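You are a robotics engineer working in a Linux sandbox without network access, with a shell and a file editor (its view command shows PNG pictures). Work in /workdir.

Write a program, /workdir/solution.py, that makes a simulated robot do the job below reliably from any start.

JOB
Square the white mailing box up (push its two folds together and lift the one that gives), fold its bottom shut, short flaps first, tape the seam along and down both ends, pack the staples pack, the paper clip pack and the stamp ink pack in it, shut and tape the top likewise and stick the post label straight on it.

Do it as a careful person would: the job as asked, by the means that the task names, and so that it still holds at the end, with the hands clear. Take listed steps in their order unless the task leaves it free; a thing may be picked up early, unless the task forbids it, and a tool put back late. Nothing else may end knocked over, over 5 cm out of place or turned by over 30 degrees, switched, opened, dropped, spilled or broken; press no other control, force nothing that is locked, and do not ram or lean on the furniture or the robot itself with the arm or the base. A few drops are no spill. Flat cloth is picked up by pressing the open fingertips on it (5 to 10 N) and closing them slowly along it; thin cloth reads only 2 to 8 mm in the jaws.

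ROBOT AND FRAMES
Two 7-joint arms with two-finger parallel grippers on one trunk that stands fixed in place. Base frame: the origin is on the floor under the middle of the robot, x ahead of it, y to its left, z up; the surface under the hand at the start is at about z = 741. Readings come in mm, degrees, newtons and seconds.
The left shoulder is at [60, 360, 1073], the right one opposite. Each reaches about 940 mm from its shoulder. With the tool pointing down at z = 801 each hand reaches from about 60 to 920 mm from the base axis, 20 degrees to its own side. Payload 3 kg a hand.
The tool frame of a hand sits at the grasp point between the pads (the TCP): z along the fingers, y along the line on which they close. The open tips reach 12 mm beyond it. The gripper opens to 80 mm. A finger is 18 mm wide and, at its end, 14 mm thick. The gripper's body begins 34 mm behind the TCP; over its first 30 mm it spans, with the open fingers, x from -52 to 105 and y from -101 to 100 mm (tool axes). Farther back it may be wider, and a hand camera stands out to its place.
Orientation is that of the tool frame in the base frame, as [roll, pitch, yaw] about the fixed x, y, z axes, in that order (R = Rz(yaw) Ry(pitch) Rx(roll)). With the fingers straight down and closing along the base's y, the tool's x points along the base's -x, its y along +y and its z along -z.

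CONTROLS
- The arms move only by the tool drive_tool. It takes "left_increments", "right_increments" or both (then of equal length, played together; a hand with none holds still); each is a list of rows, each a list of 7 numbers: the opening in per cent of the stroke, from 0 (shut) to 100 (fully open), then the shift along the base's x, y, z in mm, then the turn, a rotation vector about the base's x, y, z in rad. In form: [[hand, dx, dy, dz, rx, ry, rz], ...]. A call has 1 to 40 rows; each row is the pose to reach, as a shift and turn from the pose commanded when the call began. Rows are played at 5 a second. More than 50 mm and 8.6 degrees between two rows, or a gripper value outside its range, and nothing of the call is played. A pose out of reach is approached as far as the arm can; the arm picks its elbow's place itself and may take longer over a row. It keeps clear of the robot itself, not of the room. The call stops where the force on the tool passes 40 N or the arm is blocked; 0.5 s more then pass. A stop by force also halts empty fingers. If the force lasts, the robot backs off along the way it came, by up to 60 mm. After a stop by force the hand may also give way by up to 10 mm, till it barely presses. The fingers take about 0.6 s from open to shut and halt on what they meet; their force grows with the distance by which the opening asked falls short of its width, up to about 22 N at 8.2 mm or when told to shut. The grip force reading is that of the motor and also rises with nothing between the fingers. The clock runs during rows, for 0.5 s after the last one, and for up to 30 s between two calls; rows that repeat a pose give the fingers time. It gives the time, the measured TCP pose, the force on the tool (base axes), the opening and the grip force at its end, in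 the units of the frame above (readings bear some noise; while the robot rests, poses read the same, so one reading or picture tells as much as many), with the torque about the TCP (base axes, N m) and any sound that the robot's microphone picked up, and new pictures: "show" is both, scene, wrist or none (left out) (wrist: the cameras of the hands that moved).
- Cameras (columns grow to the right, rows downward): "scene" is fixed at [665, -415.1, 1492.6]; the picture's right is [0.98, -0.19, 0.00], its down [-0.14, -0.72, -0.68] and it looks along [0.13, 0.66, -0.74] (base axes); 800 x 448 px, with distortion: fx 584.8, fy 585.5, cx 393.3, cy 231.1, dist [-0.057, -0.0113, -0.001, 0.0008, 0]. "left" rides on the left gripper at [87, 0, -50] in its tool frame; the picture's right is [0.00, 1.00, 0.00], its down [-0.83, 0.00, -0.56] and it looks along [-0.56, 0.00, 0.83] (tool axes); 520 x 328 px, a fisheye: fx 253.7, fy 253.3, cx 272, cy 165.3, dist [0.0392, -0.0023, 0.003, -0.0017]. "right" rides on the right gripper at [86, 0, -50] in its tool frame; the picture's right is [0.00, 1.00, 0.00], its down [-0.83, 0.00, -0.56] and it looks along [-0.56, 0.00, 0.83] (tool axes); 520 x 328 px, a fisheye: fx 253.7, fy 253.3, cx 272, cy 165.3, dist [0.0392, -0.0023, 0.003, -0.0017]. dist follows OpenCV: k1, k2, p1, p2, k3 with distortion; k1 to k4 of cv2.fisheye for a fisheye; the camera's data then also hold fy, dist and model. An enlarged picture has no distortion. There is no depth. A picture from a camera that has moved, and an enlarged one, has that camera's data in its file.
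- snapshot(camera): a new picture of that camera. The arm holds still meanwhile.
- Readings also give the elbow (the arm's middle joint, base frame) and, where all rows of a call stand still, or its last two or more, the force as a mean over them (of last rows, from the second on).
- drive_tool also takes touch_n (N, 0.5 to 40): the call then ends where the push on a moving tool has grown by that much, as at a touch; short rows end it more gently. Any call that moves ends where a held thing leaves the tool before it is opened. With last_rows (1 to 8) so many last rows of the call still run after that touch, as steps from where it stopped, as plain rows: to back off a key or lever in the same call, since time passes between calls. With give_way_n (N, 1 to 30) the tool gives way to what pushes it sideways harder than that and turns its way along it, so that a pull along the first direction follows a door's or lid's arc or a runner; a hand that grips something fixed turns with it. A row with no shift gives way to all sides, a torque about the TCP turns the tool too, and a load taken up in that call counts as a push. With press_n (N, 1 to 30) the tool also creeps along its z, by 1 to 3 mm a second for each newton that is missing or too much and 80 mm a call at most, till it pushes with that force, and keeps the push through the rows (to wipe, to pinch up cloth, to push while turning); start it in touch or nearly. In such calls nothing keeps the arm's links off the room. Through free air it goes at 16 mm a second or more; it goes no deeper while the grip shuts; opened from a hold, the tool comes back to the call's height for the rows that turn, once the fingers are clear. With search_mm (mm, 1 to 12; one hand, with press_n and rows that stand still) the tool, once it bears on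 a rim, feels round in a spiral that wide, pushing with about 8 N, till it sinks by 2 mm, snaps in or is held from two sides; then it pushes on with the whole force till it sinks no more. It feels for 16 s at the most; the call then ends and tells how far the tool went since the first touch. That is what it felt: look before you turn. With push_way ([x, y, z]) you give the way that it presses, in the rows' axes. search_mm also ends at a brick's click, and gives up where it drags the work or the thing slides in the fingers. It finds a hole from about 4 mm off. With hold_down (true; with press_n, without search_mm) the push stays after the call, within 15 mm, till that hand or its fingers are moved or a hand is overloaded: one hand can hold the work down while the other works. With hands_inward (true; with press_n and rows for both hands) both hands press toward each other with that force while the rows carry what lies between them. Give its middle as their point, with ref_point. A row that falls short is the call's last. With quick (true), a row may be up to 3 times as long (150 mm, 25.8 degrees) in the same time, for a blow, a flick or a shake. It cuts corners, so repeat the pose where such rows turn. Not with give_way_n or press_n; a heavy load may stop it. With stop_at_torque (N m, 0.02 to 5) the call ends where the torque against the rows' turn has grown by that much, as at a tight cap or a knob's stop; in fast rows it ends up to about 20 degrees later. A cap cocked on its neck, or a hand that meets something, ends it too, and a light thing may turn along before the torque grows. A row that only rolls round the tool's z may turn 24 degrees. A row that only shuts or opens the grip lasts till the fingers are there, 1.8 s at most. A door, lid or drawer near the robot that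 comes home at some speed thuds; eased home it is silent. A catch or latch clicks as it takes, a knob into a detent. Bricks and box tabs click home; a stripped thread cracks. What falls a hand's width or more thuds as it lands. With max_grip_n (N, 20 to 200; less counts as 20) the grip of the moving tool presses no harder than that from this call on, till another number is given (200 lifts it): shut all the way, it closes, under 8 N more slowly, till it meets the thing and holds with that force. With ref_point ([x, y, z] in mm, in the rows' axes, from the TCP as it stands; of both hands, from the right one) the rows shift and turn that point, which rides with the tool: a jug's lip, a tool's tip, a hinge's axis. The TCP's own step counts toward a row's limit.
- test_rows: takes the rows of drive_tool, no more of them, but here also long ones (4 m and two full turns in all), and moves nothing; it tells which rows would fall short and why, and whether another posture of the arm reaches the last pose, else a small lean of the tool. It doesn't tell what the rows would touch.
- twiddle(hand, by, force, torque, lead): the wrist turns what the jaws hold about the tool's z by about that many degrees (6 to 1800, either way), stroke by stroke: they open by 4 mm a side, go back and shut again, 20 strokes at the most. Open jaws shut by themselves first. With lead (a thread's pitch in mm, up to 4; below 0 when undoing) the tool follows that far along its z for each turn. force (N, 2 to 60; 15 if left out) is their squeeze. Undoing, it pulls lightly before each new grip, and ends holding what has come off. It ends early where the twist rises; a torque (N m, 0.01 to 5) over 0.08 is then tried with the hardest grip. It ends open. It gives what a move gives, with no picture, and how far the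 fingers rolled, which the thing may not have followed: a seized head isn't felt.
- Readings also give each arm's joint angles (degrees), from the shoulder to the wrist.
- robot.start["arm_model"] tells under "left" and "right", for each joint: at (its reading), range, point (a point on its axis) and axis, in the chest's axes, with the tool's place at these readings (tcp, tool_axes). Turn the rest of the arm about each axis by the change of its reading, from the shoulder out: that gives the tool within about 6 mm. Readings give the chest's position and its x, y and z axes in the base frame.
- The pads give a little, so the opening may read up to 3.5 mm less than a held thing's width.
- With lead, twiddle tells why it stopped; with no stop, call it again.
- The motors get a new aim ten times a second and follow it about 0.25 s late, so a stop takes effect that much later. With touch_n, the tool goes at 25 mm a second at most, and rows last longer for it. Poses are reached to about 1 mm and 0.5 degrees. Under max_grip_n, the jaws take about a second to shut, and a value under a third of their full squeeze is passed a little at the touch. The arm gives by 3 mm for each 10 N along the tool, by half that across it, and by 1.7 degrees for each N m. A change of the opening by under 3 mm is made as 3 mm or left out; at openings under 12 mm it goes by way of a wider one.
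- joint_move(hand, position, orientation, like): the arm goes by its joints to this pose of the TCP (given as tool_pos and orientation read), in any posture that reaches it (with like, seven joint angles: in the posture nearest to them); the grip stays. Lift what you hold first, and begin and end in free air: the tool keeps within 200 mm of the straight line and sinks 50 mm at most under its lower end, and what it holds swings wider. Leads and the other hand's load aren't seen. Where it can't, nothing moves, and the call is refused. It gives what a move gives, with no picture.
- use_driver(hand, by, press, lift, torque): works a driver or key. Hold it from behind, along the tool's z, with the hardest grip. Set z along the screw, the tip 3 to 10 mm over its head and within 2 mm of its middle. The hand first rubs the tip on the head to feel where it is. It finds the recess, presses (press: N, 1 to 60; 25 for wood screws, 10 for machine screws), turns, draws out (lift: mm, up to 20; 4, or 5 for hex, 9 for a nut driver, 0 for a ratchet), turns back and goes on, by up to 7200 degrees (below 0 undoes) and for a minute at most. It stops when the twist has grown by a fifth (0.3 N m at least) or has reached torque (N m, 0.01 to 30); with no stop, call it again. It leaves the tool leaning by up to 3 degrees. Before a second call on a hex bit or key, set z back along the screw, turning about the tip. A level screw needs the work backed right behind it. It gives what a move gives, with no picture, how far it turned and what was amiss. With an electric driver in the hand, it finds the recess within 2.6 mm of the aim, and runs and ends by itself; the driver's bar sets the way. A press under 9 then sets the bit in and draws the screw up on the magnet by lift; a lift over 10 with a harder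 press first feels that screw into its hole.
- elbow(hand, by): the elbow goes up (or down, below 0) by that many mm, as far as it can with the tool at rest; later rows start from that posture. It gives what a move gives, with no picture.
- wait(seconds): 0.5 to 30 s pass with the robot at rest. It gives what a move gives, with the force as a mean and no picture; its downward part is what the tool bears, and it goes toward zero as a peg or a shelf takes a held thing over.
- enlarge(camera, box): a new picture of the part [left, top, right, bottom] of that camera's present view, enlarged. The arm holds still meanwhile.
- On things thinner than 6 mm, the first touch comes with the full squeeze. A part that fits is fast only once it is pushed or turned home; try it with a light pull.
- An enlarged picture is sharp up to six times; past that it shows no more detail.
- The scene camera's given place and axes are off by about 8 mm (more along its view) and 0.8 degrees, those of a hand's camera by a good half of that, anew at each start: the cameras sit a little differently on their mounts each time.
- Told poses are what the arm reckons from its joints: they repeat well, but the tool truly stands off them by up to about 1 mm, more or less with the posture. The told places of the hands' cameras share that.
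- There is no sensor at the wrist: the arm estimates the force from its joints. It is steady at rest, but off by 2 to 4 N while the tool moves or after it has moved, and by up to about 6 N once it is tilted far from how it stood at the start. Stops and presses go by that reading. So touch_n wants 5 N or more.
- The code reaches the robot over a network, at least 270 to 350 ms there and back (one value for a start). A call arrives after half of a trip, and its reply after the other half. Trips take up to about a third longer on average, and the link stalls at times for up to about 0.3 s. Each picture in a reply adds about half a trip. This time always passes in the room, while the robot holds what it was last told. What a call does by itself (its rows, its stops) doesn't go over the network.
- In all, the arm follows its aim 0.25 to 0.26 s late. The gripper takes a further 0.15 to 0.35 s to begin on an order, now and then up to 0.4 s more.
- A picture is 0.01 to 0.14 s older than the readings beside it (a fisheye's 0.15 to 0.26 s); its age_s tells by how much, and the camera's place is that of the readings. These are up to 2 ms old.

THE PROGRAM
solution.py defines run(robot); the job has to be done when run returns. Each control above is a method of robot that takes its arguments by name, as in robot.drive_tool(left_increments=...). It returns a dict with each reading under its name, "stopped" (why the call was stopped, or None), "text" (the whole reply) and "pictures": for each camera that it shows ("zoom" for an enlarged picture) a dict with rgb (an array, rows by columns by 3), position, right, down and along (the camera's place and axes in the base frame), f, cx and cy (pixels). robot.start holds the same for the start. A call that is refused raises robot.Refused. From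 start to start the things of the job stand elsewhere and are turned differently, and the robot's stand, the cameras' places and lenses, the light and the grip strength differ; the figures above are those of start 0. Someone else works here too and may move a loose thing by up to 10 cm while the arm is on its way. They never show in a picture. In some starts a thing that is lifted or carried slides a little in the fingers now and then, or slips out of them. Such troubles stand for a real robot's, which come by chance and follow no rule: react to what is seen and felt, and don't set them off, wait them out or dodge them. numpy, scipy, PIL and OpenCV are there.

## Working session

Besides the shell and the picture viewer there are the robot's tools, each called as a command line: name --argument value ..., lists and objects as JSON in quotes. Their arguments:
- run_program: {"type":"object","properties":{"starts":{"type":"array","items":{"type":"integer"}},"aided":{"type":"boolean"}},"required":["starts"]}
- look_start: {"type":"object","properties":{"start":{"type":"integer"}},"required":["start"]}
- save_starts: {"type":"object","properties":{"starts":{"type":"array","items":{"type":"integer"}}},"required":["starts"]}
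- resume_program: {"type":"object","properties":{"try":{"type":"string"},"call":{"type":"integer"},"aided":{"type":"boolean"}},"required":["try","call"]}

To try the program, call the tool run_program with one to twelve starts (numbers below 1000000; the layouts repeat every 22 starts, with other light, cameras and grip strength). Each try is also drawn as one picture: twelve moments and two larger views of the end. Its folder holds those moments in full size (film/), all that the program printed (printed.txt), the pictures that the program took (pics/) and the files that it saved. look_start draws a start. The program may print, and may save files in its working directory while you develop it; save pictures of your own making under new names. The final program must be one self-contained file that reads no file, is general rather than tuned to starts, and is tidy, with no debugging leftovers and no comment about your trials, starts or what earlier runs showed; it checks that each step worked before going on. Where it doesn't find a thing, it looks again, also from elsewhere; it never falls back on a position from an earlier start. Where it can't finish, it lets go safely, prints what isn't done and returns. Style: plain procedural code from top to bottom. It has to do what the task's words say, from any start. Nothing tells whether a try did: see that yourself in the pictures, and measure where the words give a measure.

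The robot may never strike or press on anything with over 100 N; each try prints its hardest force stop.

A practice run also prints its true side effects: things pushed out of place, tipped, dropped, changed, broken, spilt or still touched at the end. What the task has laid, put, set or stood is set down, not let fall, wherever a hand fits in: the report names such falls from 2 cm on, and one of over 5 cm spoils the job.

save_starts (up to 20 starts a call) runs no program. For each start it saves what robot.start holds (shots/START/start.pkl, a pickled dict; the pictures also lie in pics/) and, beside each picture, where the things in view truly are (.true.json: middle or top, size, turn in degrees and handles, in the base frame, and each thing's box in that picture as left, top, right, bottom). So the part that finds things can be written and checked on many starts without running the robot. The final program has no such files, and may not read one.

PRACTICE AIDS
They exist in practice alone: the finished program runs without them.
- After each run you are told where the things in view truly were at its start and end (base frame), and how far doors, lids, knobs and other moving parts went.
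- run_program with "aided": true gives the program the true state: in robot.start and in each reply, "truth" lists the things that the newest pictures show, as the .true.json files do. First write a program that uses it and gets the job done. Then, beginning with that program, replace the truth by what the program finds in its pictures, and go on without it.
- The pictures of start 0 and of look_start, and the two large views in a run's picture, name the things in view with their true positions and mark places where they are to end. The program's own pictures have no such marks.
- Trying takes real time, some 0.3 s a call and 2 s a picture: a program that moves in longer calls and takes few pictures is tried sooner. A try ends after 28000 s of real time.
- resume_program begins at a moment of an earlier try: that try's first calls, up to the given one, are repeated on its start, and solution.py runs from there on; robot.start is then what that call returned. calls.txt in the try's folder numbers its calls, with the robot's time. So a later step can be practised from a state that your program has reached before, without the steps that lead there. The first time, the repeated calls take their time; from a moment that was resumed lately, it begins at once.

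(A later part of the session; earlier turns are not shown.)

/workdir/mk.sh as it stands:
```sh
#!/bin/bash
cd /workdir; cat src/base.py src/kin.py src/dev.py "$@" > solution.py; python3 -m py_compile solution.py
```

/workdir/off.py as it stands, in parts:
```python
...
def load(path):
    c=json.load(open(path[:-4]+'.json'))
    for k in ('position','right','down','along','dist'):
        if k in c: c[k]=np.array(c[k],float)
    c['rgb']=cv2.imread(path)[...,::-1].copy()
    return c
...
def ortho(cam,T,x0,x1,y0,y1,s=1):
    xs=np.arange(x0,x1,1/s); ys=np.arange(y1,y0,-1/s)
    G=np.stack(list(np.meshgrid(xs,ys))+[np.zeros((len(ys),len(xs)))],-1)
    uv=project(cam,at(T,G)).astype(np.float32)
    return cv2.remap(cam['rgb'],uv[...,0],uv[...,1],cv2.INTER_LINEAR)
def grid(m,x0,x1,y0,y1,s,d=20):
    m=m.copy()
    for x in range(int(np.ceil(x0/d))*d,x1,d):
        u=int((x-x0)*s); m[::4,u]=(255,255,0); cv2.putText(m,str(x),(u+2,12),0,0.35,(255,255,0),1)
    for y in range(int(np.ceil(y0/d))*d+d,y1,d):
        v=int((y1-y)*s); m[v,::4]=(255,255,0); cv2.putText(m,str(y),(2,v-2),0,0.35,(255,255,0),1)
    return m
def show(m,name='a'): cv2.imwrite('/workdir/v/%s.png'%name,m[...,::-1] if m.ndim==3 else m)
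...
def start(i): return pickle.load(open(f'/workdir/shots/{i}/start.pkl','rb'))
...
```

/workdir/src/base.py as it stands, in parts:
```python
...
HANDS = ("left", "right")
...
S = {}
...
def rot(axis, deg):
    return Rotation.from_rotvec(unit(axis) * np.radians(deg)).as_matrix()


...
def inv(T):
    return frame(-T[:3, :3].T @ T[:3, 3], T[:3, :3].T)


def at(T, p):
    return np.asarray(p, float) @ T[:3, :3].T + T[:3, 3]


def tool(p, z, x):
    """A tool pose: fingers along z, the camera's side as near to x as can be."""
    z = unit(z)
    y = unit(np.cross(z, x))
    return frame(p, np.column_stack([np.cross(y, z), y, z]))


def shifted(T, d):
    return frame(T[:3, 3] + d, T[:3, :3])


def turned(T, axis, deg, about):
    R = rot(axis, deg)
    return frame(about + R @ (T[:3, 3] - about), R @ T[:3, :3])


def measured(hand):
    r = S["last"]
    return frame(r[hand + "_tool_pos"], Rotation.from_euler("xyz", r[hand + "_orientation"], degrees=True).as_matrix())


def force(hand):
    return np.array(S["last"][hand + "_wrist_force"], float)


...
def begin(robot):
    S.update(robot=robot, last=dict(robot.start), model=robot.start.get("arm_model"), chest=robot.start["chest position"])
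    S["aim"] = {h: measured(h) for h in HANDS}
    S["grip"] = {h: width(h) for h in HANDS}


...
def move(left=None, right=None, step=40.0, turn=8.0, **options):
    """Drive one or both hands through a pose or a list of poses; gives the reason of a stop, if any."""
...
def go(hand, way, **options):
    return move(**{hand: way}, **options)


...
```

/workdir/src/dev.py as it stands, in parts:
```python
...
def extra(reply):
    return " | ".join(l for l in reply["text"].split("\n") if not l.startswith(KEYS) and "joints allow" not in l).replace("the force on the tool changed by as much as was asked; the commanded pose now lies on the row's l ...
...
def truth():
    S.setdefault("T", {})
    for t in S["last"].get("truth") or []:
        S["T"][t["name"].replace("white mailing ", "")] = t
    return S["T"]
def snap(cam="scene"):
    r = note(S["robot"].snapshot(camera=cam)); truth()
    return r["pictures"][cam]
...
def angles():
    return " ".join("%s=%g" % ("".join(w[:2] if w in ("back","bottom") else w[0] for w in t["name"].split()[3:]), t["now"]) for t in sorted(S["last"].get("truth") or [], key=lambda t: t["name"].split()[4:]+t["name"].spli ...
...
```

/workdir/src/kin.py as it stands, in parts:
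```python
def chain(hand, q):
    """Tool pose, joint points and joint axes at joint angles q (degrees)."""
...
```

run_program --starts '[9]' --aided true

```text
start 9: the program ran to its end; ended at 44 s after 20 calls; force stops 1, the hardest at 40 N; side effects: none; picture: runs/017_start9/film.png
truly, at the start (base frame, mm): white mailing box middle [712.0, 3.0, 740.0], turned -101.0 degrees; staples pack middle [779.0, 320.0, 764.0], turned -85.0 degrees; white mailing box inside top [669.0, 11.0, 817.0], turned -101.0 degrees; paper clip pack middle [869.0, 321.0, 762.0], turned -95.0 degrees; stamp ink pack middle [826.0, 226.0, 765.0], turned -1.0 degrees; post label middle [850.0, -333.0, 814.0], turned -92.0 degrees; white mailing box back bottom flap middle [597.0, -127.0, 750.0], turned to 0.0 degrees (shut 90.0, open 0.0); white mailing box back wall middle [684.0, -144.0, 750.0], turned to 178.0 degrees (shut 90.0, open 0.0); red tape gun middle [636.0, -424.0, 768.0], turned -84.0 degrees; white mailing box back top flap middle [771.0, -161.0, 750.0], turned to 0.0 degrees (shut 90.0, open 0.0); white mailing box left bottom flap middle [636.0, 54.0, 747.0], turned to 0.0 degrees (shut 90.0, open 0.0); white mailing box front bottom flap middle [625.0, 20.0, 740.0], turned to 0.0 degrees (shut 90.0, open 0.0); label feeder middle [883.0, -334.0, 776.0], turned -92.0 degrees; white mailing box left wall middle [719.0, 37.0, 747.0], turned to 2.0 degrees (shut 90.0, open 0.0); order board middle [825.0, 281.0, 743.0], turned -89.0 degrees
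truly, at the end (base frame, mm): white mailing box middle [719.0, 28.0, 849.0], turned -101.0 degrees; staples pack middle [779.0, 320.0, 764.0], turned -85.0 degrees; white mailing box inside top [661.0, -37.0, 866.0], turned -101.0 degrees; paper clip pack middle [869.0, 321.0, 762.0], turned -95.0 degrees; stamp ink pack middle [826.0, 226.0, 765.0], turned -1.0 degrees; post label middle [850.0, -333.0, 814.0], turned -92.0 degrees; white mailing box back wall middle [689.0, -123.0, 850.0], turned to 102.1 degrees (shut 90.0, open 0.0); white mailing box back bottom flap middle [602.0, -106.0, 850.0], turned to 0.0 degrees (shut 90.0, open 0.0); white mailing box back top flap middle [776.0, -140.0, 850.0], turned to 0.0 degrees (shut 90.0, open 0.0); white mailing box left wall middle [708.0, -25.0, 959.0], turned to 77.9 degrees (shut 90.0, open 0.0); white mailing box left bottom flap middle [625.0, -8.0, 959.0], turned to 0.0 degrees (shut 90.0, open 0.0); white mailing box left top flap middle [792.0, -41.0, 959.0], turned to 0.0 degrees (shut 90.0, open 0.0); white mailing box front bottom flap middle [632.0, 45.0, 849.0], turned to 0.0 degrees (shut 90.0, open 0.0); white mailing box front top flap middle [806.0, 11.0, 849.0], turned to 0.0 degrees (shut 90.0, open 0.0); white mailing box right wall middle [700.0, -70.0, 740.0], turned to 77.9 degrees (shut 90.0, open 0.0); white mailing box right bottom flap middle [616.0, -54.0, 740.0], turned to -0.0 degrees (shut 90.0, open 0.0)
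truly, parts that move: white mailing box back bottom flap turns from 90 (shut) to 0 (open) degrees: 0 at the start, 0 to 0 on the way, 0 at the end; white mailing box back wall turns from 90 (shut) to 0 (open) degrees: 178 at the start, 45.6 to 178 on the way, 102.1 at the end; white mailing box back top flap turns from 90 (shut) to 0 (open) degrees: 0 at the start, 0 to 0 on the way, 0 at the end; white mailing box left bottom flap turns from 90 (shut) to 0 (open) degrees: 0 at the start, 0 to 0 on the way, 0 at the end; white mailing box front bottom flap turns from 90 (shut) to 0 (open) degrees: 0 at the start, 0 to 0 on the way, 0 at the end; white mailing box left wall turns from 90 (shut) to 0 (open) degrees: 2 at the start, 2 to 134.4 on the way, 77.9 at the end; white mailing box left top flap turns from 90 (shut) to 0 (open) degrees: 0 at the start, 0 to 0 on the way, 0 at the end; white mailing box front top flap turns from 90 (shut) to 0 (open) degrees: 0 at the start, 0 to 0 on the way, 0 at the end
in FL [-23.9   2.1] FR [20.8  4.3] f=0 ftf=0 ltf=0 baw=178 lw=2 L [-110.9    1. ] R [258.8   0.9] C [258.5   8.7] D [38.4  8.7]
50 FL [-8.7  0.8] FR [7.8 0.6] f=0 rtf=-0 baw=129.1 lw=50.9 L [-111.4    0.6] R [208.2 108.4] C [205.5 119.7] D [-14.3 119.7]
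65 FL [-2.7 -2.4] FR [ 2.6 -0.2] tf=0 rtf=-0 baw=94.6 lw=85.4 L [-89.2  47.9] R [172.8 128.3] C [169.2 146.7] D [-45.9 192.7]
90 FL [-0.9 -0.6] FR [0.7 0.3] tf=0 rtf=-0 baw=82.8 lw=97.2 L [-109.3   52.2] R [109.5 141.7] C [104.1 186.7] D [-115.9  204.7]
106 FL [-2.7 -2. ] FR [0.8 0.7] f=0 rtf=-0 baw=66.3 lw=113.7 L [-101.2  113.6] R [109.5 141.8] C [107.1 151.7] D [-82.4 263.7]
122 FL [-3.1 -0.3] FR [0.9 1.3] tf=0 ltf=0 baw=55.8 lw=124.2 L [-76.5 169.6] R [109.8 142.2] C [107.1 146.7] D [-34.3 314.7]
138 FL [-3.4 -1.3] FR [0.3 1.1] 0 baw=45.6 lw=134.4 rw=134.4 L [-37.  216.7] R [109.7 141.8] C [ 97.9 131.7] D [ 41.  344.7]
back FL [-3.8  2.7] FR [0.3 3.9] 0 baw=57.8 lw=122.2 rw=122.2 L [-63.4 203.6] R [110.2 142. ] C [109.8 124.7] D [ 23.1 326.7]
rel FL [ 0.2 -1.1] FR [-1.3  1.8] =0 baw=102.1 lw=77.9 rw=77.9 L [-112.7  243. ] R [160.8 161.6] C [149.5   2.7] D [102.6 218.7]
```

```bash
cd /workdir && cat runs/017_start9/calls.txt | cut -c1-260; python3 tile.py -c 3 -w 600 scene
```

```text
1 3.3 s drive_tool
2 6.0 s drive_tool
3 8.1 s drive_tool
4 8.5 s snapshot
5 15.1 s drive_tool
6 15.4 s snapshot
7 19.8 s drive_tool
8 20.2 s snapshot
9 24.2 s drive_tool
10 24.6 s snapshot
11 28.7 s drive_tool
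12 29.1 s snapshot
13 33.3 s drive_tool
14 33.7 s snapshot
15 37.8 s drive_tool
16 38.1 s snapshot
17 40.4 s drive_tool
18 40.7 s snapshot
19 43.6 s drive_tool
20 44.0 s snapshot
/workdir/runs/017_start9 9
```

View /workdir/v/a.png

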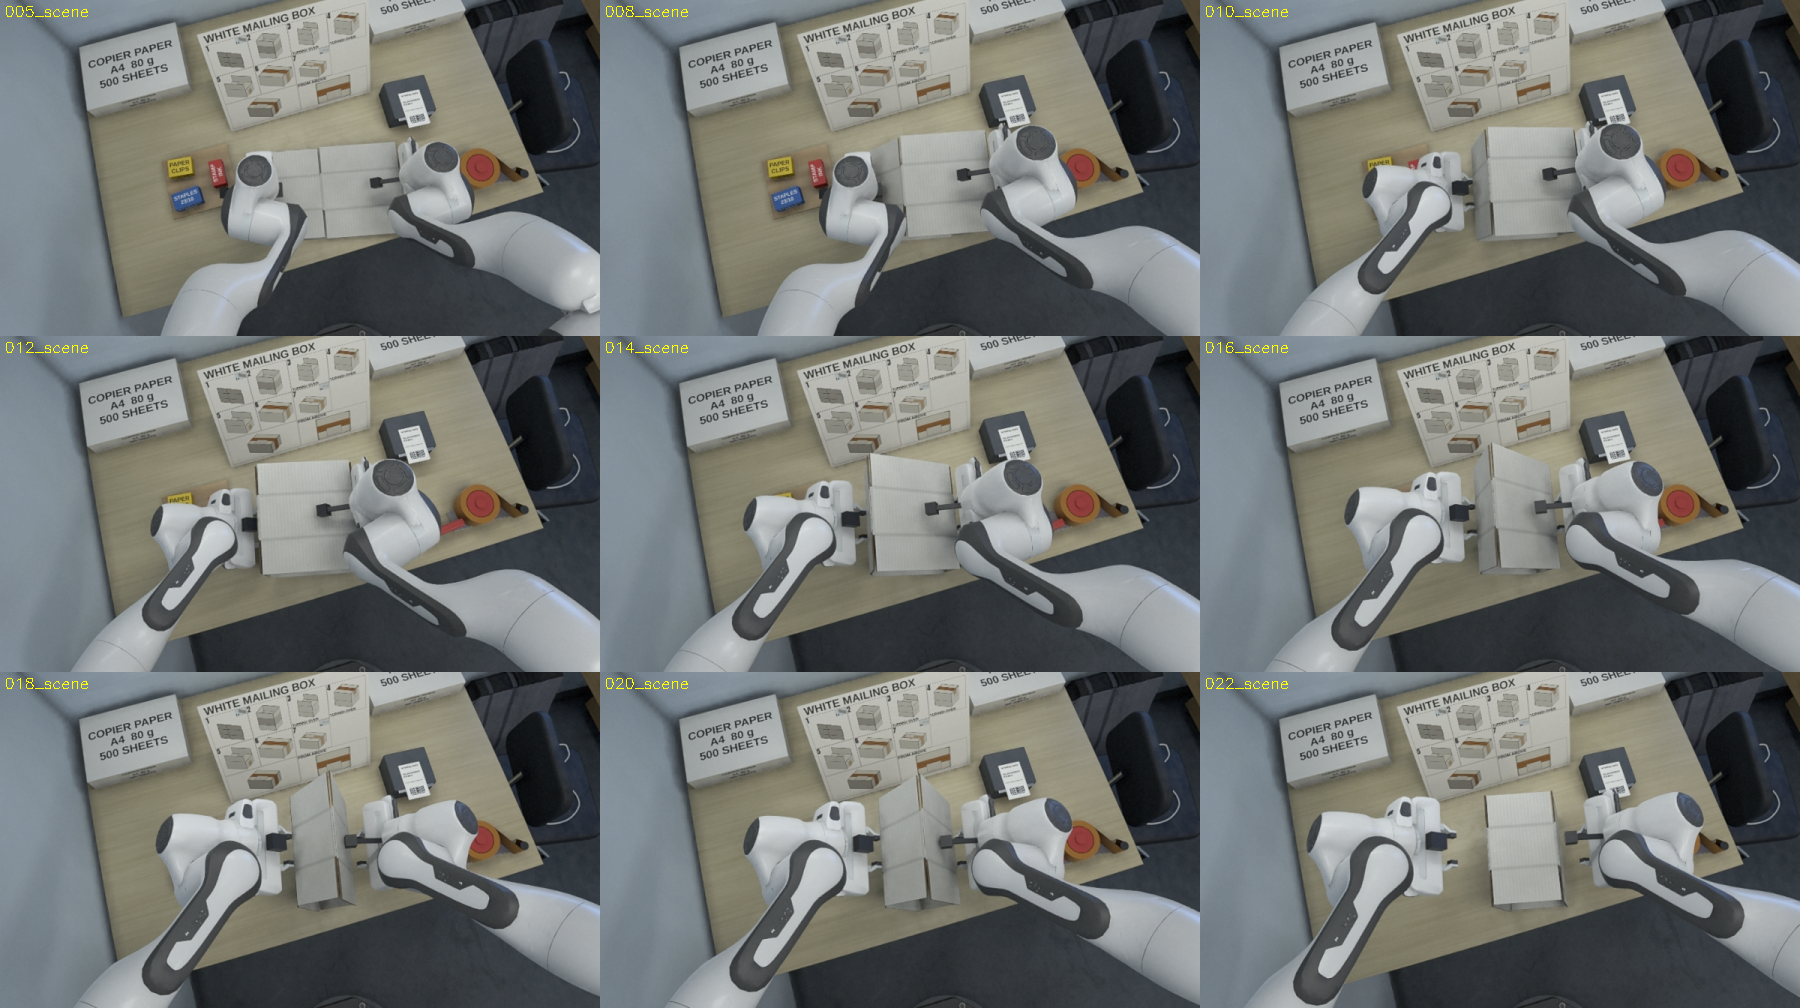

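```bash
cd /workdir
cat > exp/e5.py <<'E'
def run(robot):
    begin(robot)
    b=truth()["box"]; c=np.array(b["centre"]); zt=b["foot_top_z"][0]+0.3; c[2]=zt
    e=rot(Z,b["yaw"])@X; n=np.cross(Z,e)
    d=lambda deg: np.array([np.cos(np.radians(deg)),np.sin(np.radians(deg))])
    def hand(p,tilt,side,k,x):
        T=tool([0,0,0],-side*e*np.sin(np.radians(tilt))-Z*np.cos(np.radians(tilt)),x)
        return shifted(T,c+p[0]*e+p[1]*Z-at(T,k))
    def rep(tag):
        s=extra(S["last"]); snap("scene"); T=truth(); B=np.array([e,Z]).T
        print(tag,"FL",force("left")@B,"FR",force("right")@B,angles()[-20:], "R",(at(measured("right"),[0,0,12])-c)@B, "C",(np.array(T["box back wall"]["pivot"])-c)@B,T["box"]["centre"],T["box"]["yaw"],s[:100])
    S["grip"]={"left":50,"right":50}
    L=lambda p,t=0: hand((p[0]-18*np.cos(np.radians(t)),p[1]),t,-1,[9,0,12],-e); R=lambda p,t=0: hand(p,t,1,[9,0,12],-e)
    move(left=L((-125,150)),right=R((268,150)))
    move(left=L((-120,1)),right=R((266,1)),step=20)
    move(left=L((-110+13,1)),right=R((260-13,1)),step=4); rep("in")
    Bp=np.array([110,3.]); 
    C=lambda th,pre: R(Bp+150*d(th)+[-pre,-7-th/20])
    ks=((6,13,0),(12,10,0),(20,7,0),(30,5,0),(40,4,0),(50,3,6),(60,2,14),(72,1,24))
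    move(left=[L((-110+pre,1),t) for th,pre,t in ks],right=[C(th,pre) for th,pre,t in ks],step=5); rep(72)
    ks=((60,1,14),(50,0,6),(40,0,0),(30,-1,0),(22,-4,0),(20,-15,0))
    move(left=[L((-110+max(pre,0),1),t) for th,pre,t in ks],right=[C(th,pre) for th,pre,t in ks],step=12); rep("back")
    th0=truth()["box left wall"]["now"]
    V=lambda th,x,z,t=20: hand(Bp+150*d(th)+[x-37.6,3+z],t,1,[0,20,12],-n)
    go("right",shifted(S["aim"]["right"],60*Z)); S["grip"]["right"]=40
    go("right",[V(th0,15,50),V(th0,15,2)],step=20); rep("V")
    ks=((30,-3,2,0),(40,-4,2,0),(50,-4,2,6),(60,-3,1,14),(70,-2,-2,22),(78,-2,-9,27))
    move(left=[L((-108,1),k[3]) for k in ks],right=[V(*k[:3]) for k in ks],step=6); rep(78)
    move(left=[L((-116,1),27),L((-124,1),27)],right=[V(84,-1,-11),V(90,0,-11)],step=4); rep(90)
    go("left",[L((-160,40),27),L((-330,200),10)]); rep("left off")
    for ks in (((100,1,-10,18),(110,2,-7,10),(120,3,-5,3)),((130,3,-3,0),(138,3,-3,0),(145,3,-2,0)),((135,3,-1,0),(120,3,0,0),(110,3,1,0),(100,3,3,0),(95,3,30,0))):
        go("right",[V(*k) for k in ks],step=6); rep(ks[-1][0])
E
./mk.sh exp/e5.py
```

```text
(no output)
```

run_program --starts '[9]' --aided true

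```text
start 9: the program ran to its end; ended at 59 s after 24 calls; force stops 0; side effects: none; picture: runs/018_start9/film.png
truly, at the start (base frame, mm): white mailing box middle [712.0, 3.0, 740.0], turned -101.0 degrees; staples pack middle [779.0, 320.0, 764.0], turned -85.0 degrees; white mailing box inside top [669.0, 11.0, 817.0], turned -101.0 degrees; paper clip pack middle [869.0, 321.0, 762.0], turned -95.0 degrees; stamp ink pack middle [826.0, 226.0, 765.0], turned -1.0 degrees; post label middle [850.0, -333.0, 814.0], turned -92.0 degrees; white mailing box back bottom flap middle [597.0, -127.0, 750.0], turned to 0.0 degrees (shut 90.0, open 0.0); white mailing box back wall middle [684.0, -144.0, 750.0], turned to 178.0 degrees (shut 90.0, open 0.0); red tape gun middle [636.0, -424.0, 768.0], turned -84.0 degrees; white mailing box back top flap middle [771.0, -161.0, 750.0], turned to 0.0 degrees (shut 90.0, open 0.0); white mailing box left bottom flap middle [636.0, 54.0, 747.0], turned to 0.0 degrees (shut 90.0, open 0.0); white mailing box front bottom flap middle [625.0, 20.0, 740.0], turned to 0.0 degrees (shut 90.0, open 0.0); label feeder middle [883.0, -334.0, 776.0], turned -92.0 degrees; white mailing box left wall middle [719.0, 37.0, 747.0], turned to 2.0 degrees (shut 90.0, open 0.0); order board middle [825.0, 281.0, 743.0], turned -89.0 degrees
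truly, at the end (base frame, mm): white mailing box middle [711.0, 0.0, 740.0], turned -101.0 degrees; staples pack middle [779.0, 320.0, 764.0], turned -85.0 degrees; white mailing box inside top [667.0, 9.0, 817.0], turned -101.0 degrees; paper clip pack middle [869.0, 321.0, 762.0], turned -95.0 degrees; stamp ink pack middle [826.0, 226.0, 765.0], turned -1.0 degrees; post label middle [850.0, -333.0, 814.0], turned -92.0 degrees; white mailing box back wall middle [710.0, -5.0, 894.0], turned to 92.3 degrees (shut 90.0, open 0.0); white mailing box back top flap middle [797.0, -22.0, 894.0], turned to 0.0 degrees (shut 90.0, open 0.0); white mailing box back bottom flap middle [622.0, 12.0, 894.0], turned to 0.0 degrees (shut 90.0, open 0.0); white mailing box right wall middle [689.0, -112.0, 817.0], turned to 87.7 degrees (shut 90.0, open 0.0); white mailing box right top flap middle [772.0, -128.0, 817.0], turned to -0.0 degrees (shut 90.0, open 0.0); white mailing box right bottom flap middle [606.0, -96.0, 817.0], turned to -0.0 degrees (shut 90.0, open 0.0); order board middle [825.0, 281.0, 743.0], turned -89.0 degrees; white mailing box left wall middle [731.0, 108.0, 817.0], turned to 87.7 degrees (shut 90.0, open 0.0); white mailing box front top flap middle [798.0, -16.0, 740.0], turned to 0.0 degrees (shut 90.0, open 0.0); white mailing box front bottom flap middle [623.0, 17.0, 740.0], turned to 0.0 degrees (shut 90.0, open 0.0)
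truly, parts that move: white mailing box back bottom flap turns from 90 (shut) to 0 (open) degrees: 0 at the start, 0 to 0 on the way, 0 at the end; white mailing box back wall turns from 90 (shut) to 0 (open) degrees: 178 at the start, 45 to 178 on the way, 92.3 at the end; white mailing box back top flap turns from 90 (shut) to 0 (open) degrees: 0 at the start, 0 to 0 on the way, 0 at the end; white mailing box left bottom flap turns from 90 (shut) to 0 (open) degrees: 0 at the start, 0 to 0 on the way, 0 at the end; white mailing box front bottom flap turns from 90 (shut) to 0 (open) degrees: 0 at the start, 0 to 0.1 on the way, 0 at the end; white mailing box left wall turns from 90 (shut) to 0 (open) degrees: 2 at the start, 2 to 135 on the way, 87.7 at the end; white mailing box left top flap turns from 90 (shut) to 0 (open) degrees: 0 at the start, 0 to 0 on the way, 0 at the end; white mailing box front top flap turns from 90 (shut) to 0 (open) degrees: 0 at the start, 0 to 0.1 on the way, 0 at the end
in FL [-24.7   2.5] FR [21.4  4.5] 0 ltf=0 baw=178 lw=2 R [267.4   0.9] C [258.5   8.7] [713.0, 4.0, 740.0] -101.0 
72 FL [-2.8 -2.5] FR [3.2 1.1] -0 baw=104.1 lw=75.9 R [165.  134.8] C [152.8 148.7] [712.0, 1.0, 745.0] -101.0 
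back FL [-0.7 -0.8] FR [-1.5  0.5] =0 baw=152.5 lw=27.5 R [274.9  46.1] C [245.5  72.7] [711.0, 1.0, 740.0] -101.0 
V FL [ 0.3 -0.4] FR [-1.4  1.5] =0 baw=152.5 lw=27.5 R [239.2  70.4] C [245.5  72.7] [711.0, 1.0, 740.0] -101.0 
78 FL [-5.6 -4.1] FR [ 7.6 20.4] =-0 baw=99.9 lw=80.1 R [122.1 147. ] C [140.4 149.7] [712.0, 2.0, 743.0] -101.0 
90 FL [-3.9 -2.1] FR [ 2.9 20.1] =-0 baw=88.9 lw=91.1 R [ 92.1 149.3] C [107.7 152.7] [713.0, 2.0, 740.0] -101.0 
left off FL [ 0.8 -1.4] FR [ 0.4 19.1] =-0 baw=88.4 lw=91.6 R [ 90.3 148.9] C [106.7 152.7] [713.0, 2.0, 740.0] -101.0 
120 FL [ 0.2 -1.6] FR [-0.7  5.4] =0 baw=58.1 lw=121.9 R [ 18.7 132.5] C [ 32.7 129.7] [711.0, 1.0, 740.0] -101.0 
145 FL [ 0.5 -1.5] FR [11.6 35.6] rtf=-0 baw=45 lw=135 R [-26.8 111.8] C [-11.9 108.7] [719.0, 18.0, 740.0] -101.0 
95 FL [ 0.5 -1.3] FR [-0.7  0.8] f=0 baw=92.3 lw=87.7 R [ 82.9 185.5] C [118.3 152.7] [711.0, 0.0, 740.0] -101.0
```

```bash
cd /workdir
cat > exp/e6.py <<'E'
def clamp(c,a,half,rho,t=35):
    "a: unit from right hand to left hand"
    out={}
    for h,s in (("left",1),("right",-1)):
        T=tool([0,0,0],-s*a*np.cos(np.radians(t))-Z*np.sin(np.radians(t)),-Z)
        T=shifted(T,c+s*half*a-at(T,[-9,0,12]))
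        out[h]=turned(T,a,rho,c)
    return out
def seq(ps): return {h:[p[h] for p in ps] for h in HANDS}
def rep(tag):
    s=extra(S["last"]); snap("scene"); T=truth()
    print(tag,"FL",force("left"),"FR",force("right"),angles(),T["box"]["centre"],T["box"]["yaw"],T["box"]["tilt"],s[:100]); print("   q",S["last"]["left_joint angles"],S["last"]["right_joint angles"])
def run(robot):
    begin(robot); S["grip"]={"left":60,"right":60}
    zt=739.3; a=-rot(Z,-101)@X; c=np.array([710.5,-2.5,zt+78]); n=np.cross(a,Z)
    move(**seq([clamp(c+150*Z,a,190,0,70),clamp(c+60*Z,a,140,-45),clamp(c,a,135,-45)]),step=25); rep("pre")
    move(**clamp(c,a,113-5,-45),step=5); rep("clamp")
    H=lambda g: 78*np.cos(np.radians(g))+125.5*np.sin(np.radians(g))
    c1=np.array([680,0,zt])
    P=lambda g,up: (1-g/90)*np.array([c[0],c[1],zt])+g/90*c1+(H(g)+up)*Z
    move(**seq([clamp(P(g,5),a,108,g-45) for g in range(0,50,5)]),step=15,turn=6); rep(45)
    move(**seq([clamp(P(g,5),a,108,g-45) for g in range(50,95,5)]+[clamp(P(90,0),a,108,45)]),step=15,turn=6); rep(90)
    move(**clamp(P(90,0),a,135,45),step=5); rep("rel")
    move(**seq([clamp(P(90,60),a,200,20,50),clamp(P(90,180),a,260,0,90)])); rep("up")
    for t in S["last"]["truth"]: 
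        if "box" in t["name"]: print(t)
E
./mk.sh exp/e6.py
```

```text
(no output)
```

resume_program --try "018_start9" --call 24 --aided true

```text
start 9: the program ran to its end; ended at 81 s after 12 calls; force stops 0; side effects: none; picture: runs/019_start9/film.png
truly, at the start (base frame, mm): white mailing box middle [712.0, 3.0, 740.0], turned -101.0 degrees; staples pack middle [779.0, 320.0, 764.0], turned -85.0 degrees; white mailing box inside top [669.0, 11.0, 817.0], turned -101.0 degrees; paper clip pack middle [869.0, 321.0, 762.0], turned -95.0 degrees; stamp ink pack middle [826.0, 226.0, 765.0], turned -1.0 degrees; post label middle [850.0, -333.0, 814.0], turned -92.0 degrees; white mailing box back bottom flap middle [597.0, -127.0, 750.0], turned to 0.0 degrees (shut 90.0, open 0.0); white mailing box back wall middle [684.0, -144.0, 750.0], turned to 178.0 degrees (shut 90.0, open 0.0); red tape gun middle [636.0, -424.0, 768.0], turned -84.0 degrees; white mailing box back top flap middle [771.0, -161.0, 750.0], turned to 0.0 degrees (shut 90.0, open 0.0); white mailing box left bottom flap middle [636.0, 54.0, 747.0], turned to 0.0 degrees (shut 90.0, open 0.0); white mailing box front bottom flap middle [625.0, 20.0, 740.0], turned to 0.0 degrees (shut 90.0, open 0.0); label feeder middle [883.0, -334.0, 776.0], turned -92.0 degrees; white mailing box left wall middle [719.0, 37.0, 747.0], turned to 2.0 degrees (shut 90.0, open 0.0); order board middle [825.0, 281.0, 743.0], turned -89.0 degrees
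truly, at the end (base frame, mm): white mailing box middle [710.0, 2.0, 740.0], turned -102.0 degrees; staples pack middle [779.0, 320.0, 764.0], turned -85.0 degrees; white mailing box inside top [666.0, 10.0, 817.0], turned -102.0 degrees; paper clip pack middle [869.0, 321.0, 762.0], turned -95.0 degrees; stamp ink pack middle [826.0, 226.0, 765.0], turned -1.0 degrees; post label middle [850.0, -333.0, 814.0], turned -92.0 degrees; white mailing box left wall middle [731.0, 107.0, 817.0], turned to 86.4 degrees (shut 90.0, open 0.0); white mailing box right wall middle [686.0, -113.0, 817.0], turned to 86.4 degrees (shut 90.0, open 0.0); white mailing box left bottom flap middle [648.0, 124.0, 817.0], turned to 0.0 degrees (shut 90.0, open 0.0); white mailing box right bottom flap middle [603.0, -95.0, 817.0], turned to 0.0 degrees (shut 90.0, open 0.0); white mailing box left top flap middle [814.0, 89.0, 817.0], turned to 0.0 degrees (shut 90.0, open 0.0); white mailing box right top flap middle [769.0, -130.0, 817.0], turned to -0.0 degrees (shut 90.0, open 0.0); white mailing box back wall middle [708.0, -8.0, 894.0], turned to 93.6 degrees (shut 90.0, open 0.0); white mailing box back bottom flap middle [621.0, 10.0, 894.0], turned to 0.0 degrees (shut 90.0, open 0.0); order board middle [825.0, 281.0, 743.0], turned -89.0 degrees; white mailing box back top flap middle [795.0, -25.0, 894.0], turned to 0.0 degrees (shut 90.0, open 0.0)
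truly, parts that move: white mailing box back bottom flap turns from 90 (shut) to 0 (open) degrees: 0 at the start, 0 to 0 on the way, 0 at the end; white mailing box back wall turns from 90 (shut) to 0 (open) degrees: 178 at the start, 45 to 178 on the way, 93.6 at the end; white mailing box back top flap turns from 90 (shut) to 0 (open) degrees: 0 at the start, 0 to 0 on the way, 0 at the end; white mailing box left bottom flap turns from 90 (shut) to 0 (open) degrees: 0 at the start, 0 to 0 on the way, 0 at the end; white mailing box front bottom flap turns from 90 (shut) to 0 (open) degrees: 0 at the start, 0 to 0.5 on the way, 0.5 at the end; white mailing box left wall turns from 90 (shut) to 0 (open) degrees: 2 at the start, 2 to 135 on the way, 86.4 at the end; white mailing box left top flap turns from 90 (shut) to 0 (open) degrees: 0 at the start, 0 to 0 on the way, 0 at the end; white mailing box front top flap turns from 90 (shut) to 0 (open) degrees: 0 at the start, 0 to 0.1 on the way, 0 at the end
 1.1  1.6 -0.1] FR [-0.8  1.3  0.6] babof=0 lbof=0 rbof=0 batf=0 ltf=0 rtf=-0 baw=93.6 lw=86.4 rw=86.4 [710.0, 2.0, 740.0] -102.0 0 hardest press of base, trunk or arm so far: 35 N | stops so far: 3
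   q [-14.5, 26.1, 27.8, 87.9, -12.7, 69.1, -85.7] [-34.7, 8.1, 46.2, 113.5, -6.7, 61.0, -64.5]
{'name': 'white mailing box', 'centre': [710.0, 2.0, 740.0], 'size': [220.0, 101.0, 4.0], 'yaw': -102.0, 'tilt': 0, 'foot_top_z': [739.0, 742.0]}
{'name': 'white mailing box inside', 'top': [666.0, 10.0, 817.0], 'size': [208.0, 138.0], 'yaw': -102.0}
{'name': 'white mailing box left wall', 'centre': [731.0, 107.0, 817.0], 'moves': 'turns', 'axis': [-0.98, 0.2, 0.0], 'pivot': [730.0, 100.0, 892.0], 'now': 86.4, 'shut_open': [90.0, 0.0]}
{'name': 'white mailing box right wall', 'centre': [686.0, -113.0, 817.0], 'moves': 'turns', 'axis': [-0.98, 0.2, 0.0], 'pivot': [687.0, -106.0, 742.0], 'now': 86.4, 'shut_open': [90.0, 0.0]}
{'name': 'white mailing box left bottom flap', 'centre': [648.0, 124.0, 817.0], 'handles': [[619.0, 128.0, 841.0]], 'moves': 'turns', 'axis': [-0.01, -0.06, 1.0], 'pivot': [685.0, 116.0, 817.0], 'now': 0.0, 'shut_open': [90.0, 0.0]}
{'name': 'white mailing box right bottom flap', 'centre': [603.0, -95.0, 817.0], 'handles': [[574.0, -88.0, 793.0]], 'moves': 'turns', 'axis': [0.01, 0.06, -1.0], 'pivot': [640.0, -103.0, 817.0], 'now': 0.0, 'shut_open': [90.0, 0.0]}
{'name': 'white mailing box left top flap', 'centre': [814.0, 89.0, 817.0], 'handles': [[844.0, 83.0, 817.0]], 'moves': 'turns', 'axis': [0.01, 0.06, -1.0], 'pivot': [777.0, 97.0, 817.0], 'now': 0.0, 'shut_open': [90.0, 0.0]}
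{'name': 'white mailing box right top flap', 'centre': [769.0, -130.0, 817.0], 'handles': [[799.0, -136.0, 817.0]], 'moves': 'turns', 'axis': [-0.01, -0.06, 1.0], 'pivot': [732.0, -122.0, 817.0], 'now': -0.0, 'shut_open': [90.0, 0.0]}
{'name': 'white mailing box back wall', 'centre': [708.0, -8.0, 894.0], 'moves': 'turns', 'axis': [-0.98, 0.2, 0.0], 'pivot': [686.0, -115.0, 892.0], 'now': 93.6, 'shut_open': [90.0, 0.0]}
{'name': 'white mailing box back bottom flap', 'centre': [621.0, 10.0, 894.0], 'handles': [[584.0, -19.0, 894.0]], 'moves': 'turns', 'axis': [-0.2, -0.98, 0.0], 'pivot': [658.0, 3.0, 894.0], 'now': 0.0, 'shut_open': [90.0, 0.0]}
{'name': 'white mailing box back top flap', 'centre': [795.0, -25.0, 894.0], 'handles': [[824.0, -31.0, 894.0]], 'moves': 'turns', 'axis': [0.2, 0.98, 0.0], 'pivot': [757.0, -18.0, 894.0], 'now': 0.0, 'shut_open': [90.0, 0.0]}
```

```bash
cd /workdir && head -14 runs/019_start9/printed.txt | cut -c1-330; python3 tile.py -c 3 -w 520 scene
```

```text
pre FL [ 0.2 -0.1 -0.8] FR [-0.3  0.9  0.9] babof=0 lbof=0 rbof=-0 batf=0 ltf=0 rtf=-0 baw=92.3 lw=87.7 rw=87.7 [711.0, 0.0, 740.0] -101.0 0 the left forearm leant on something, up to 65 N | hardest press of base, trunk or arm so far: 35 N |
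   q [-32.5, 47.0, 49.8, 102.8, 21.8, 29.5, -131.6] [-43.5, 43.2, 62.2, 126.9, 23.4, -2.9, -117.3]
clamp FL [0.4 1.1 0.6] FR [0.4 1.3 1. ] babof=0 lbof=0 rbof=-0 batf=0 ltf=0 rtf=-0 baw=92.3 lw=87.7 rw=87.7 [711.0, 0.0, 740.0] -101.0 0 the left forearm leant on something, up to 15 N | hardest press of base, trunk or arm so far: 35 N |
   q [-33.8, 50.5, 52.1, 103.6, 22.6, 26.2, -136.0] [-43.7, 49.1, 62.9, 126.5, 20.7, -7.0, -120.3]
45 FL [0.8 1.5 0.3] FR [1.  1.2 0.6] babof=0 lbof=0 rbof=-0 batf=0 ltf=0 rtf=-0 baw=92.3 lw=87.7 rw=87.7 [711.0, 0.0, 740.0] -101.0 0 the left forearm leant on something, up to 27 N | hardest press of base, trunk or arm so far: 35 N |
   q [-33.8, 50.8, 52.2, 103.4, 22.5, 26.2, -136.3] [-43.8, 49.5, 63.0, 126.5, 20.1, -7.4, -120.4]
90 FL [ 3.7 11.5  1.9] FR [-1.4 -7.7 13.1] babof=0 fbof=0.1 lbof=0 rbof=0 batf=0 ltf=0 rtf=-0 baw=93.3 lw=86.7 rw=86.7 [710.0, 1.0, 740.0] -102.0 0 the left forearm leant on something, up to 9 N | hardest press of base, trunk or arm so far: 35 N | 
   q [-13.8, 70.5, 36.2, 57.9, 21.9, 91.7, -70.8] [-34.5, 56.9, 50.0, 100.6, 30.1, 55.1, -70.9]
rel FL [ 0.9  0.4 -1.3] FR [1.6 1.7 3.6] babof=0 fbof=0.5 lbof=0 rbof=0 batf=0 ltf=0 rtf=-0 baw=93.6 lw=86.4 rw=86.4 [710.0, 2.0, 740.0] -102.0 0 hardest press of base, trunk or arm so far: 35 N | stops so far: 3
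   q [-14.6, 71.8, 35.9, 55.2, 21.4, 94.9, -71.8] [-36.8, 56.1, 49.7, 102.3, 29.6, 56.2, -72.6]
up FL [ 1.1  1.6 -0.1] FR [-0.8  1.3  0.6] babof=0 lbof=0 rbof=0 batf=0 ltf=0 rtf=-0 baw=93.6 lw=86.4 rw=86.4 [710.0, 2.0, 740.0] -102.0 0 hardest press of base, trunk or arm so far: 35 N | stops so far: 3
   q [-14.5, 26.1, 27.8, 87.9, -12.7, 69.1, -85.7] [-34.7, 8.1, 46.2, 113.5, -6.7, 61.0, -64.5]
{'name': 'white mailing box', 'centre': [710.0, 2.0, 740.0], 'size': [220.0, 101.0, 4.0], 'yaw': -102.0, 'tilt': 0, 'foot_top_z': [739.0, 742.0]}
{'name': 'white mailing box inside', 'top': [666.0, 10.0, 817.0], 'size': [208.0, 138.0], 'yaw': -102.0}
/workdir/runs/019_start9 7
```

View /workdir/v/a.png

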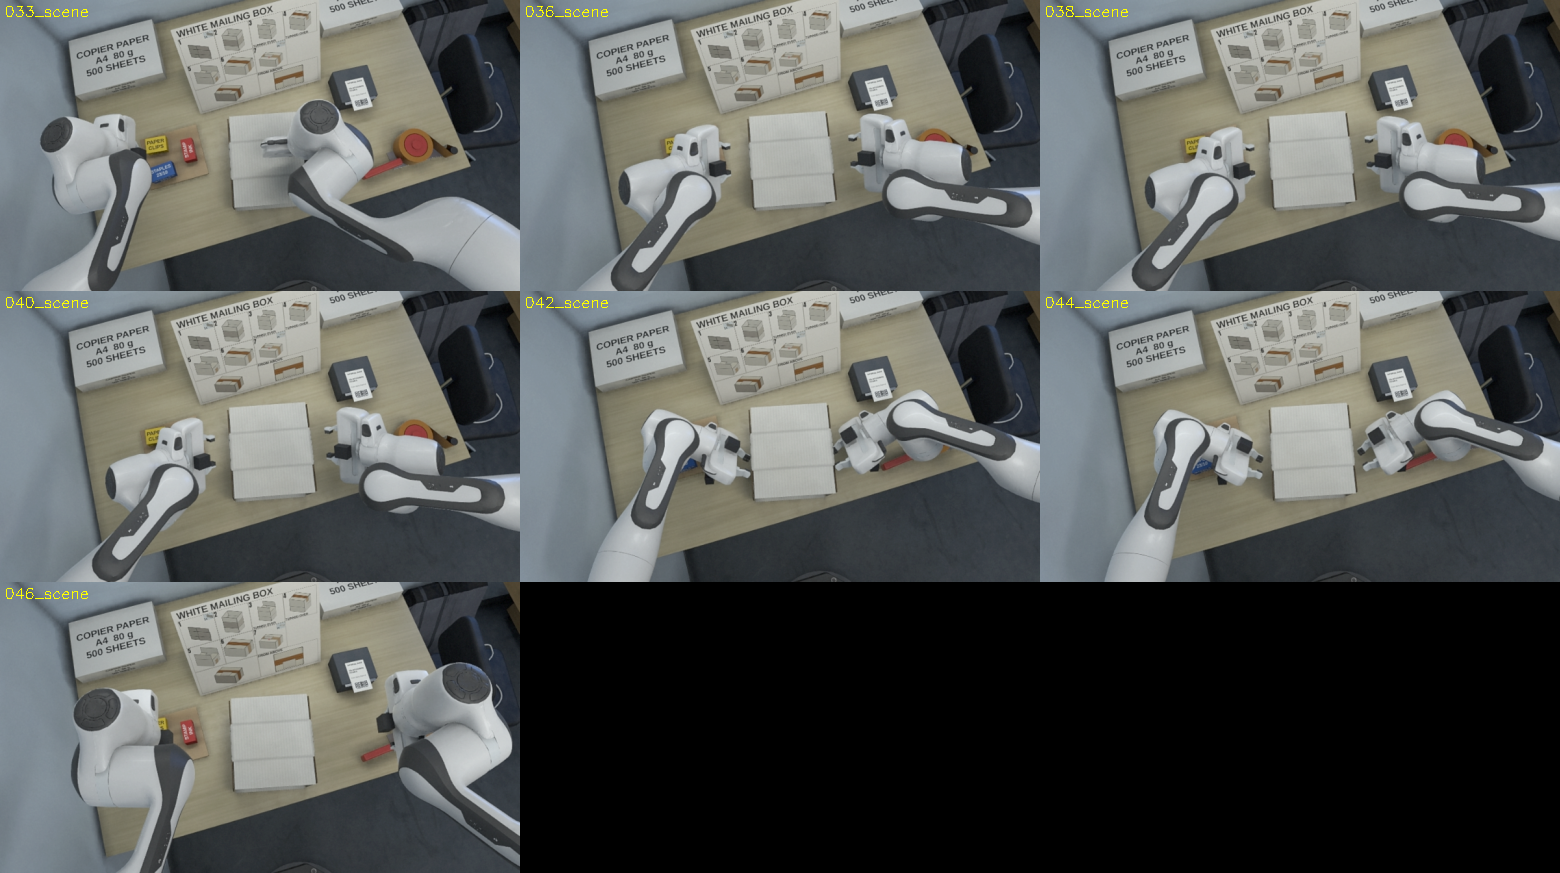

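```bash
cd /workdir && cat > t.py <<'E'
exec(open('off.py').read())
rooms=pickle.load(open('rooms.pkl','rb')); print(type(rooms), rooms[9])
for q in ([-32.5, 47.0, 49.8, 102.8, 21.8, 29.5, -131.6],[-33.8, 50.8, 52.2, 103.4, 22.5, 26.2, -136.3],[-13.8, 70.5, 36.2, 57.9, 21.9, 91.7, -70.8]):
    T,p,a=chain('left',q); print(p[[2,3,4,5,6]].round(0).tolist(),T[:3,3],T[:3,2])
print(S['model']['left']['range'])
E
python3 t.py; python3 tile.py -c 3 -w 600 /film/0[3-8]*
```

```text
<class 'list'> [[  1.   -0.    0.  -12.3]
 [  0.    1.    0.    7.3]
 [  0.    0.    1.  739. ]
 [  0.    0.    0.    1. ]]
[[255.0, 484.0, 1288.0], [320.0, 450.0, 1249.0], [624.0, 289.0, 1061.0], [624.0, 289.0, 1061.0], [727.0, 236.0, 985.0]] [744.4 165.6 916.2] [ 0.2 -0.7 -0.7]
[[264.0, 496.0, 1273.0], [327.0, 460.0, 1233.0], [620.0, 283.0, 1041.0], [620.0, 283.0, 1041.0], [724.0, 230.0, 967.0]] [743.1 156.6 901.8] [ 0.2 -0.7 -0.6]
[[349.0, 431.0, 1178.0], [383.0, 389.0, 1116.0], [747.0, 307.0, 993.0], [747.0, 307.0, 993.0], [760.0, 200.0, 906.0]] [705.3 127.1 864.6] [-0.5 -0.7 -0.4]
[[-164.0, 164.0], [-99.0, 99.0], [-164.0, 164.0], [6.0, 174.0], [-164.0, 164.0], [-33.0, 179.0], [-209.0, 119.0]]
/workdir/runs/019_start9 6
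```

View /workdir/runs/019_start9/film.png

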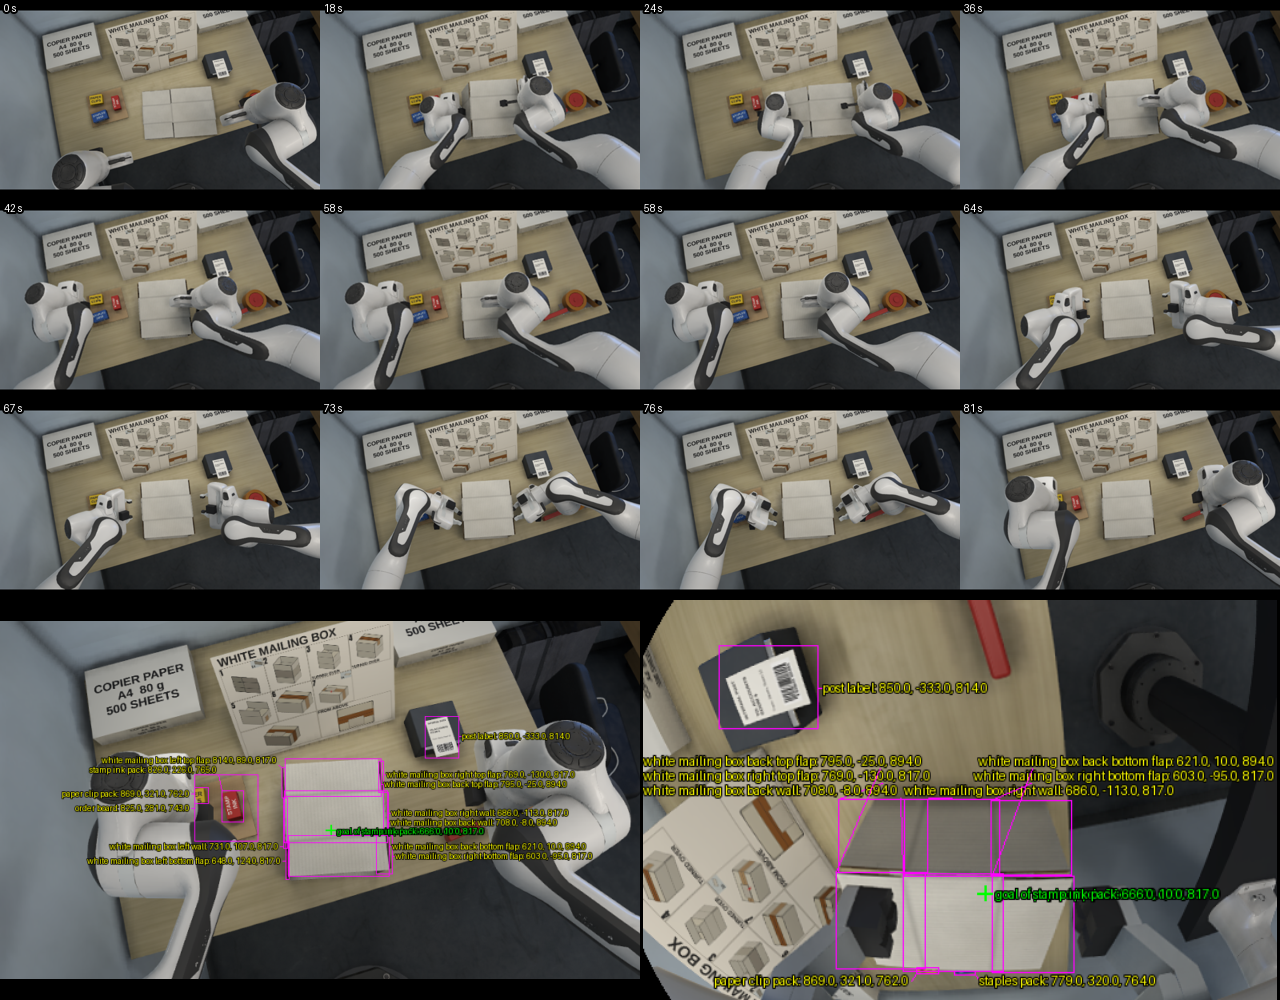

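```bash
cd /workdir && cat > t.py <<'E'
exec(open('off.py').read())
rooms=pickle.load(open('rooms.pkl','rb'))
ims=[]
for i in (9,4,0,13):
    d=start(i); R=rooms[i].copy(); R[2,3]=0
    for cam in ('left','scene'):
        m=ortho(d['pictures'][cam],R,-200,1000,0,1000,0.35); m=(255*(m/255.)**0.6).astype(np.uint8); ims.append(grid(m,-200,1000,0,1000,0.35,100))
show(np.vstack([np.hstack(ims[:4]),np.hstack(ims[4:])]))
for i in range(22):
    d=start(i); Ri=inv(rooms[i]); print(i,at(Ri,d['left_elbow'])[:2],at(Ri,d['left_tool_pos'])[:2],at(Ri,[60,360,0])[:2],at(Ri,[60,-360,0])[:2],round(np.degrees(np.arctan2(Ri[1,0],Ri[0,0]))))
E
python3 t.py
```

```text
0 [167.  257.8] [589.1 231.8] [184.9 259.6] [  10.8 -439. ] -14
1 [110.3 357.4] [527.8 212.5] [ 22.9 386.5] [ 147.9 -322.5] 10
2 [180.9 357.6] [600.  222.6] [144.8 373.7] [  44.6 -339.3] -8
3 [ 79.6 343.1] [526.6 221.5] [ 17.8 361.6] [ 155.2 -345.1] 11
4 [169.8 338. ] [593.4 242. ] [ 58. 360.] [  58. -360.] 0
5 [ 94.5 291.1] [554.4 264. ] [ 79.2 298.4] [ 104.4 -421.1] 2
6 [144.7 347.7] [548.8 205.2] [ 70.  374.8] [ 107.7 -344.2] 3
7 [127.3 294. ] [588.8 213.1] [ -4.  312.8] [ 182.4 -382.7] 15
8 [ 49.6 399.4] [508.9 326.5] [123.7 384.8] [ -98.8 -299.9] -18
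9 [101.3 341. ] [556.9 246.6] [ 78.5 351.3] [  65.9 -368.5] -1
10 [139.6 184.4] [579.7 188.9] [166.9 188. ] [  17.2 -516.3] -12
11 [115.5 399.1] [550.2 260.3] [  8.8 430.1] [  84.1 -285.9] 6
12 [218.  353.9] [656.6 287.3] [ 91.8 373.5] [  54.2 -345.5] -3
13 [ 54.1 342.2] [494.  241.4] [  1.9 356.7] [ 151.6 -347.6] 12
14 [ 17.5 344.9] [461.9 218.4] [ 42.1 353.3] [  79.8 -365.7] 3
15 [ 80.5 335.9] [511.6 248.6] [ 40.8 348.1] [ 165.8 -361. ] 10
16 [ 32.5 345.7] [484.9 222.2] [148.8 308.1] [ -49.6 -384. ] -16
17 [142.3 408.9] [548.4 230.4] [ 49.6 448.2] [  62.2 -271.7] 1
18 [ 60.7 314.9] [486.  250.6] [ 11.5 325.8] [ 148.9 -381. ] 11
19 [ 89.  378.9] [515.1 302.7] [ 70.2 389.6] [ 120.4 -328.6] 4
20 [219.1 320. ] [670.  272.5] [ 44.3 330.8] [ 157.  -380.4] 9
21 [205.7 412.1] [654.4 284.8] [ 81.  443.2] [  18.2 -274. ] -5
```

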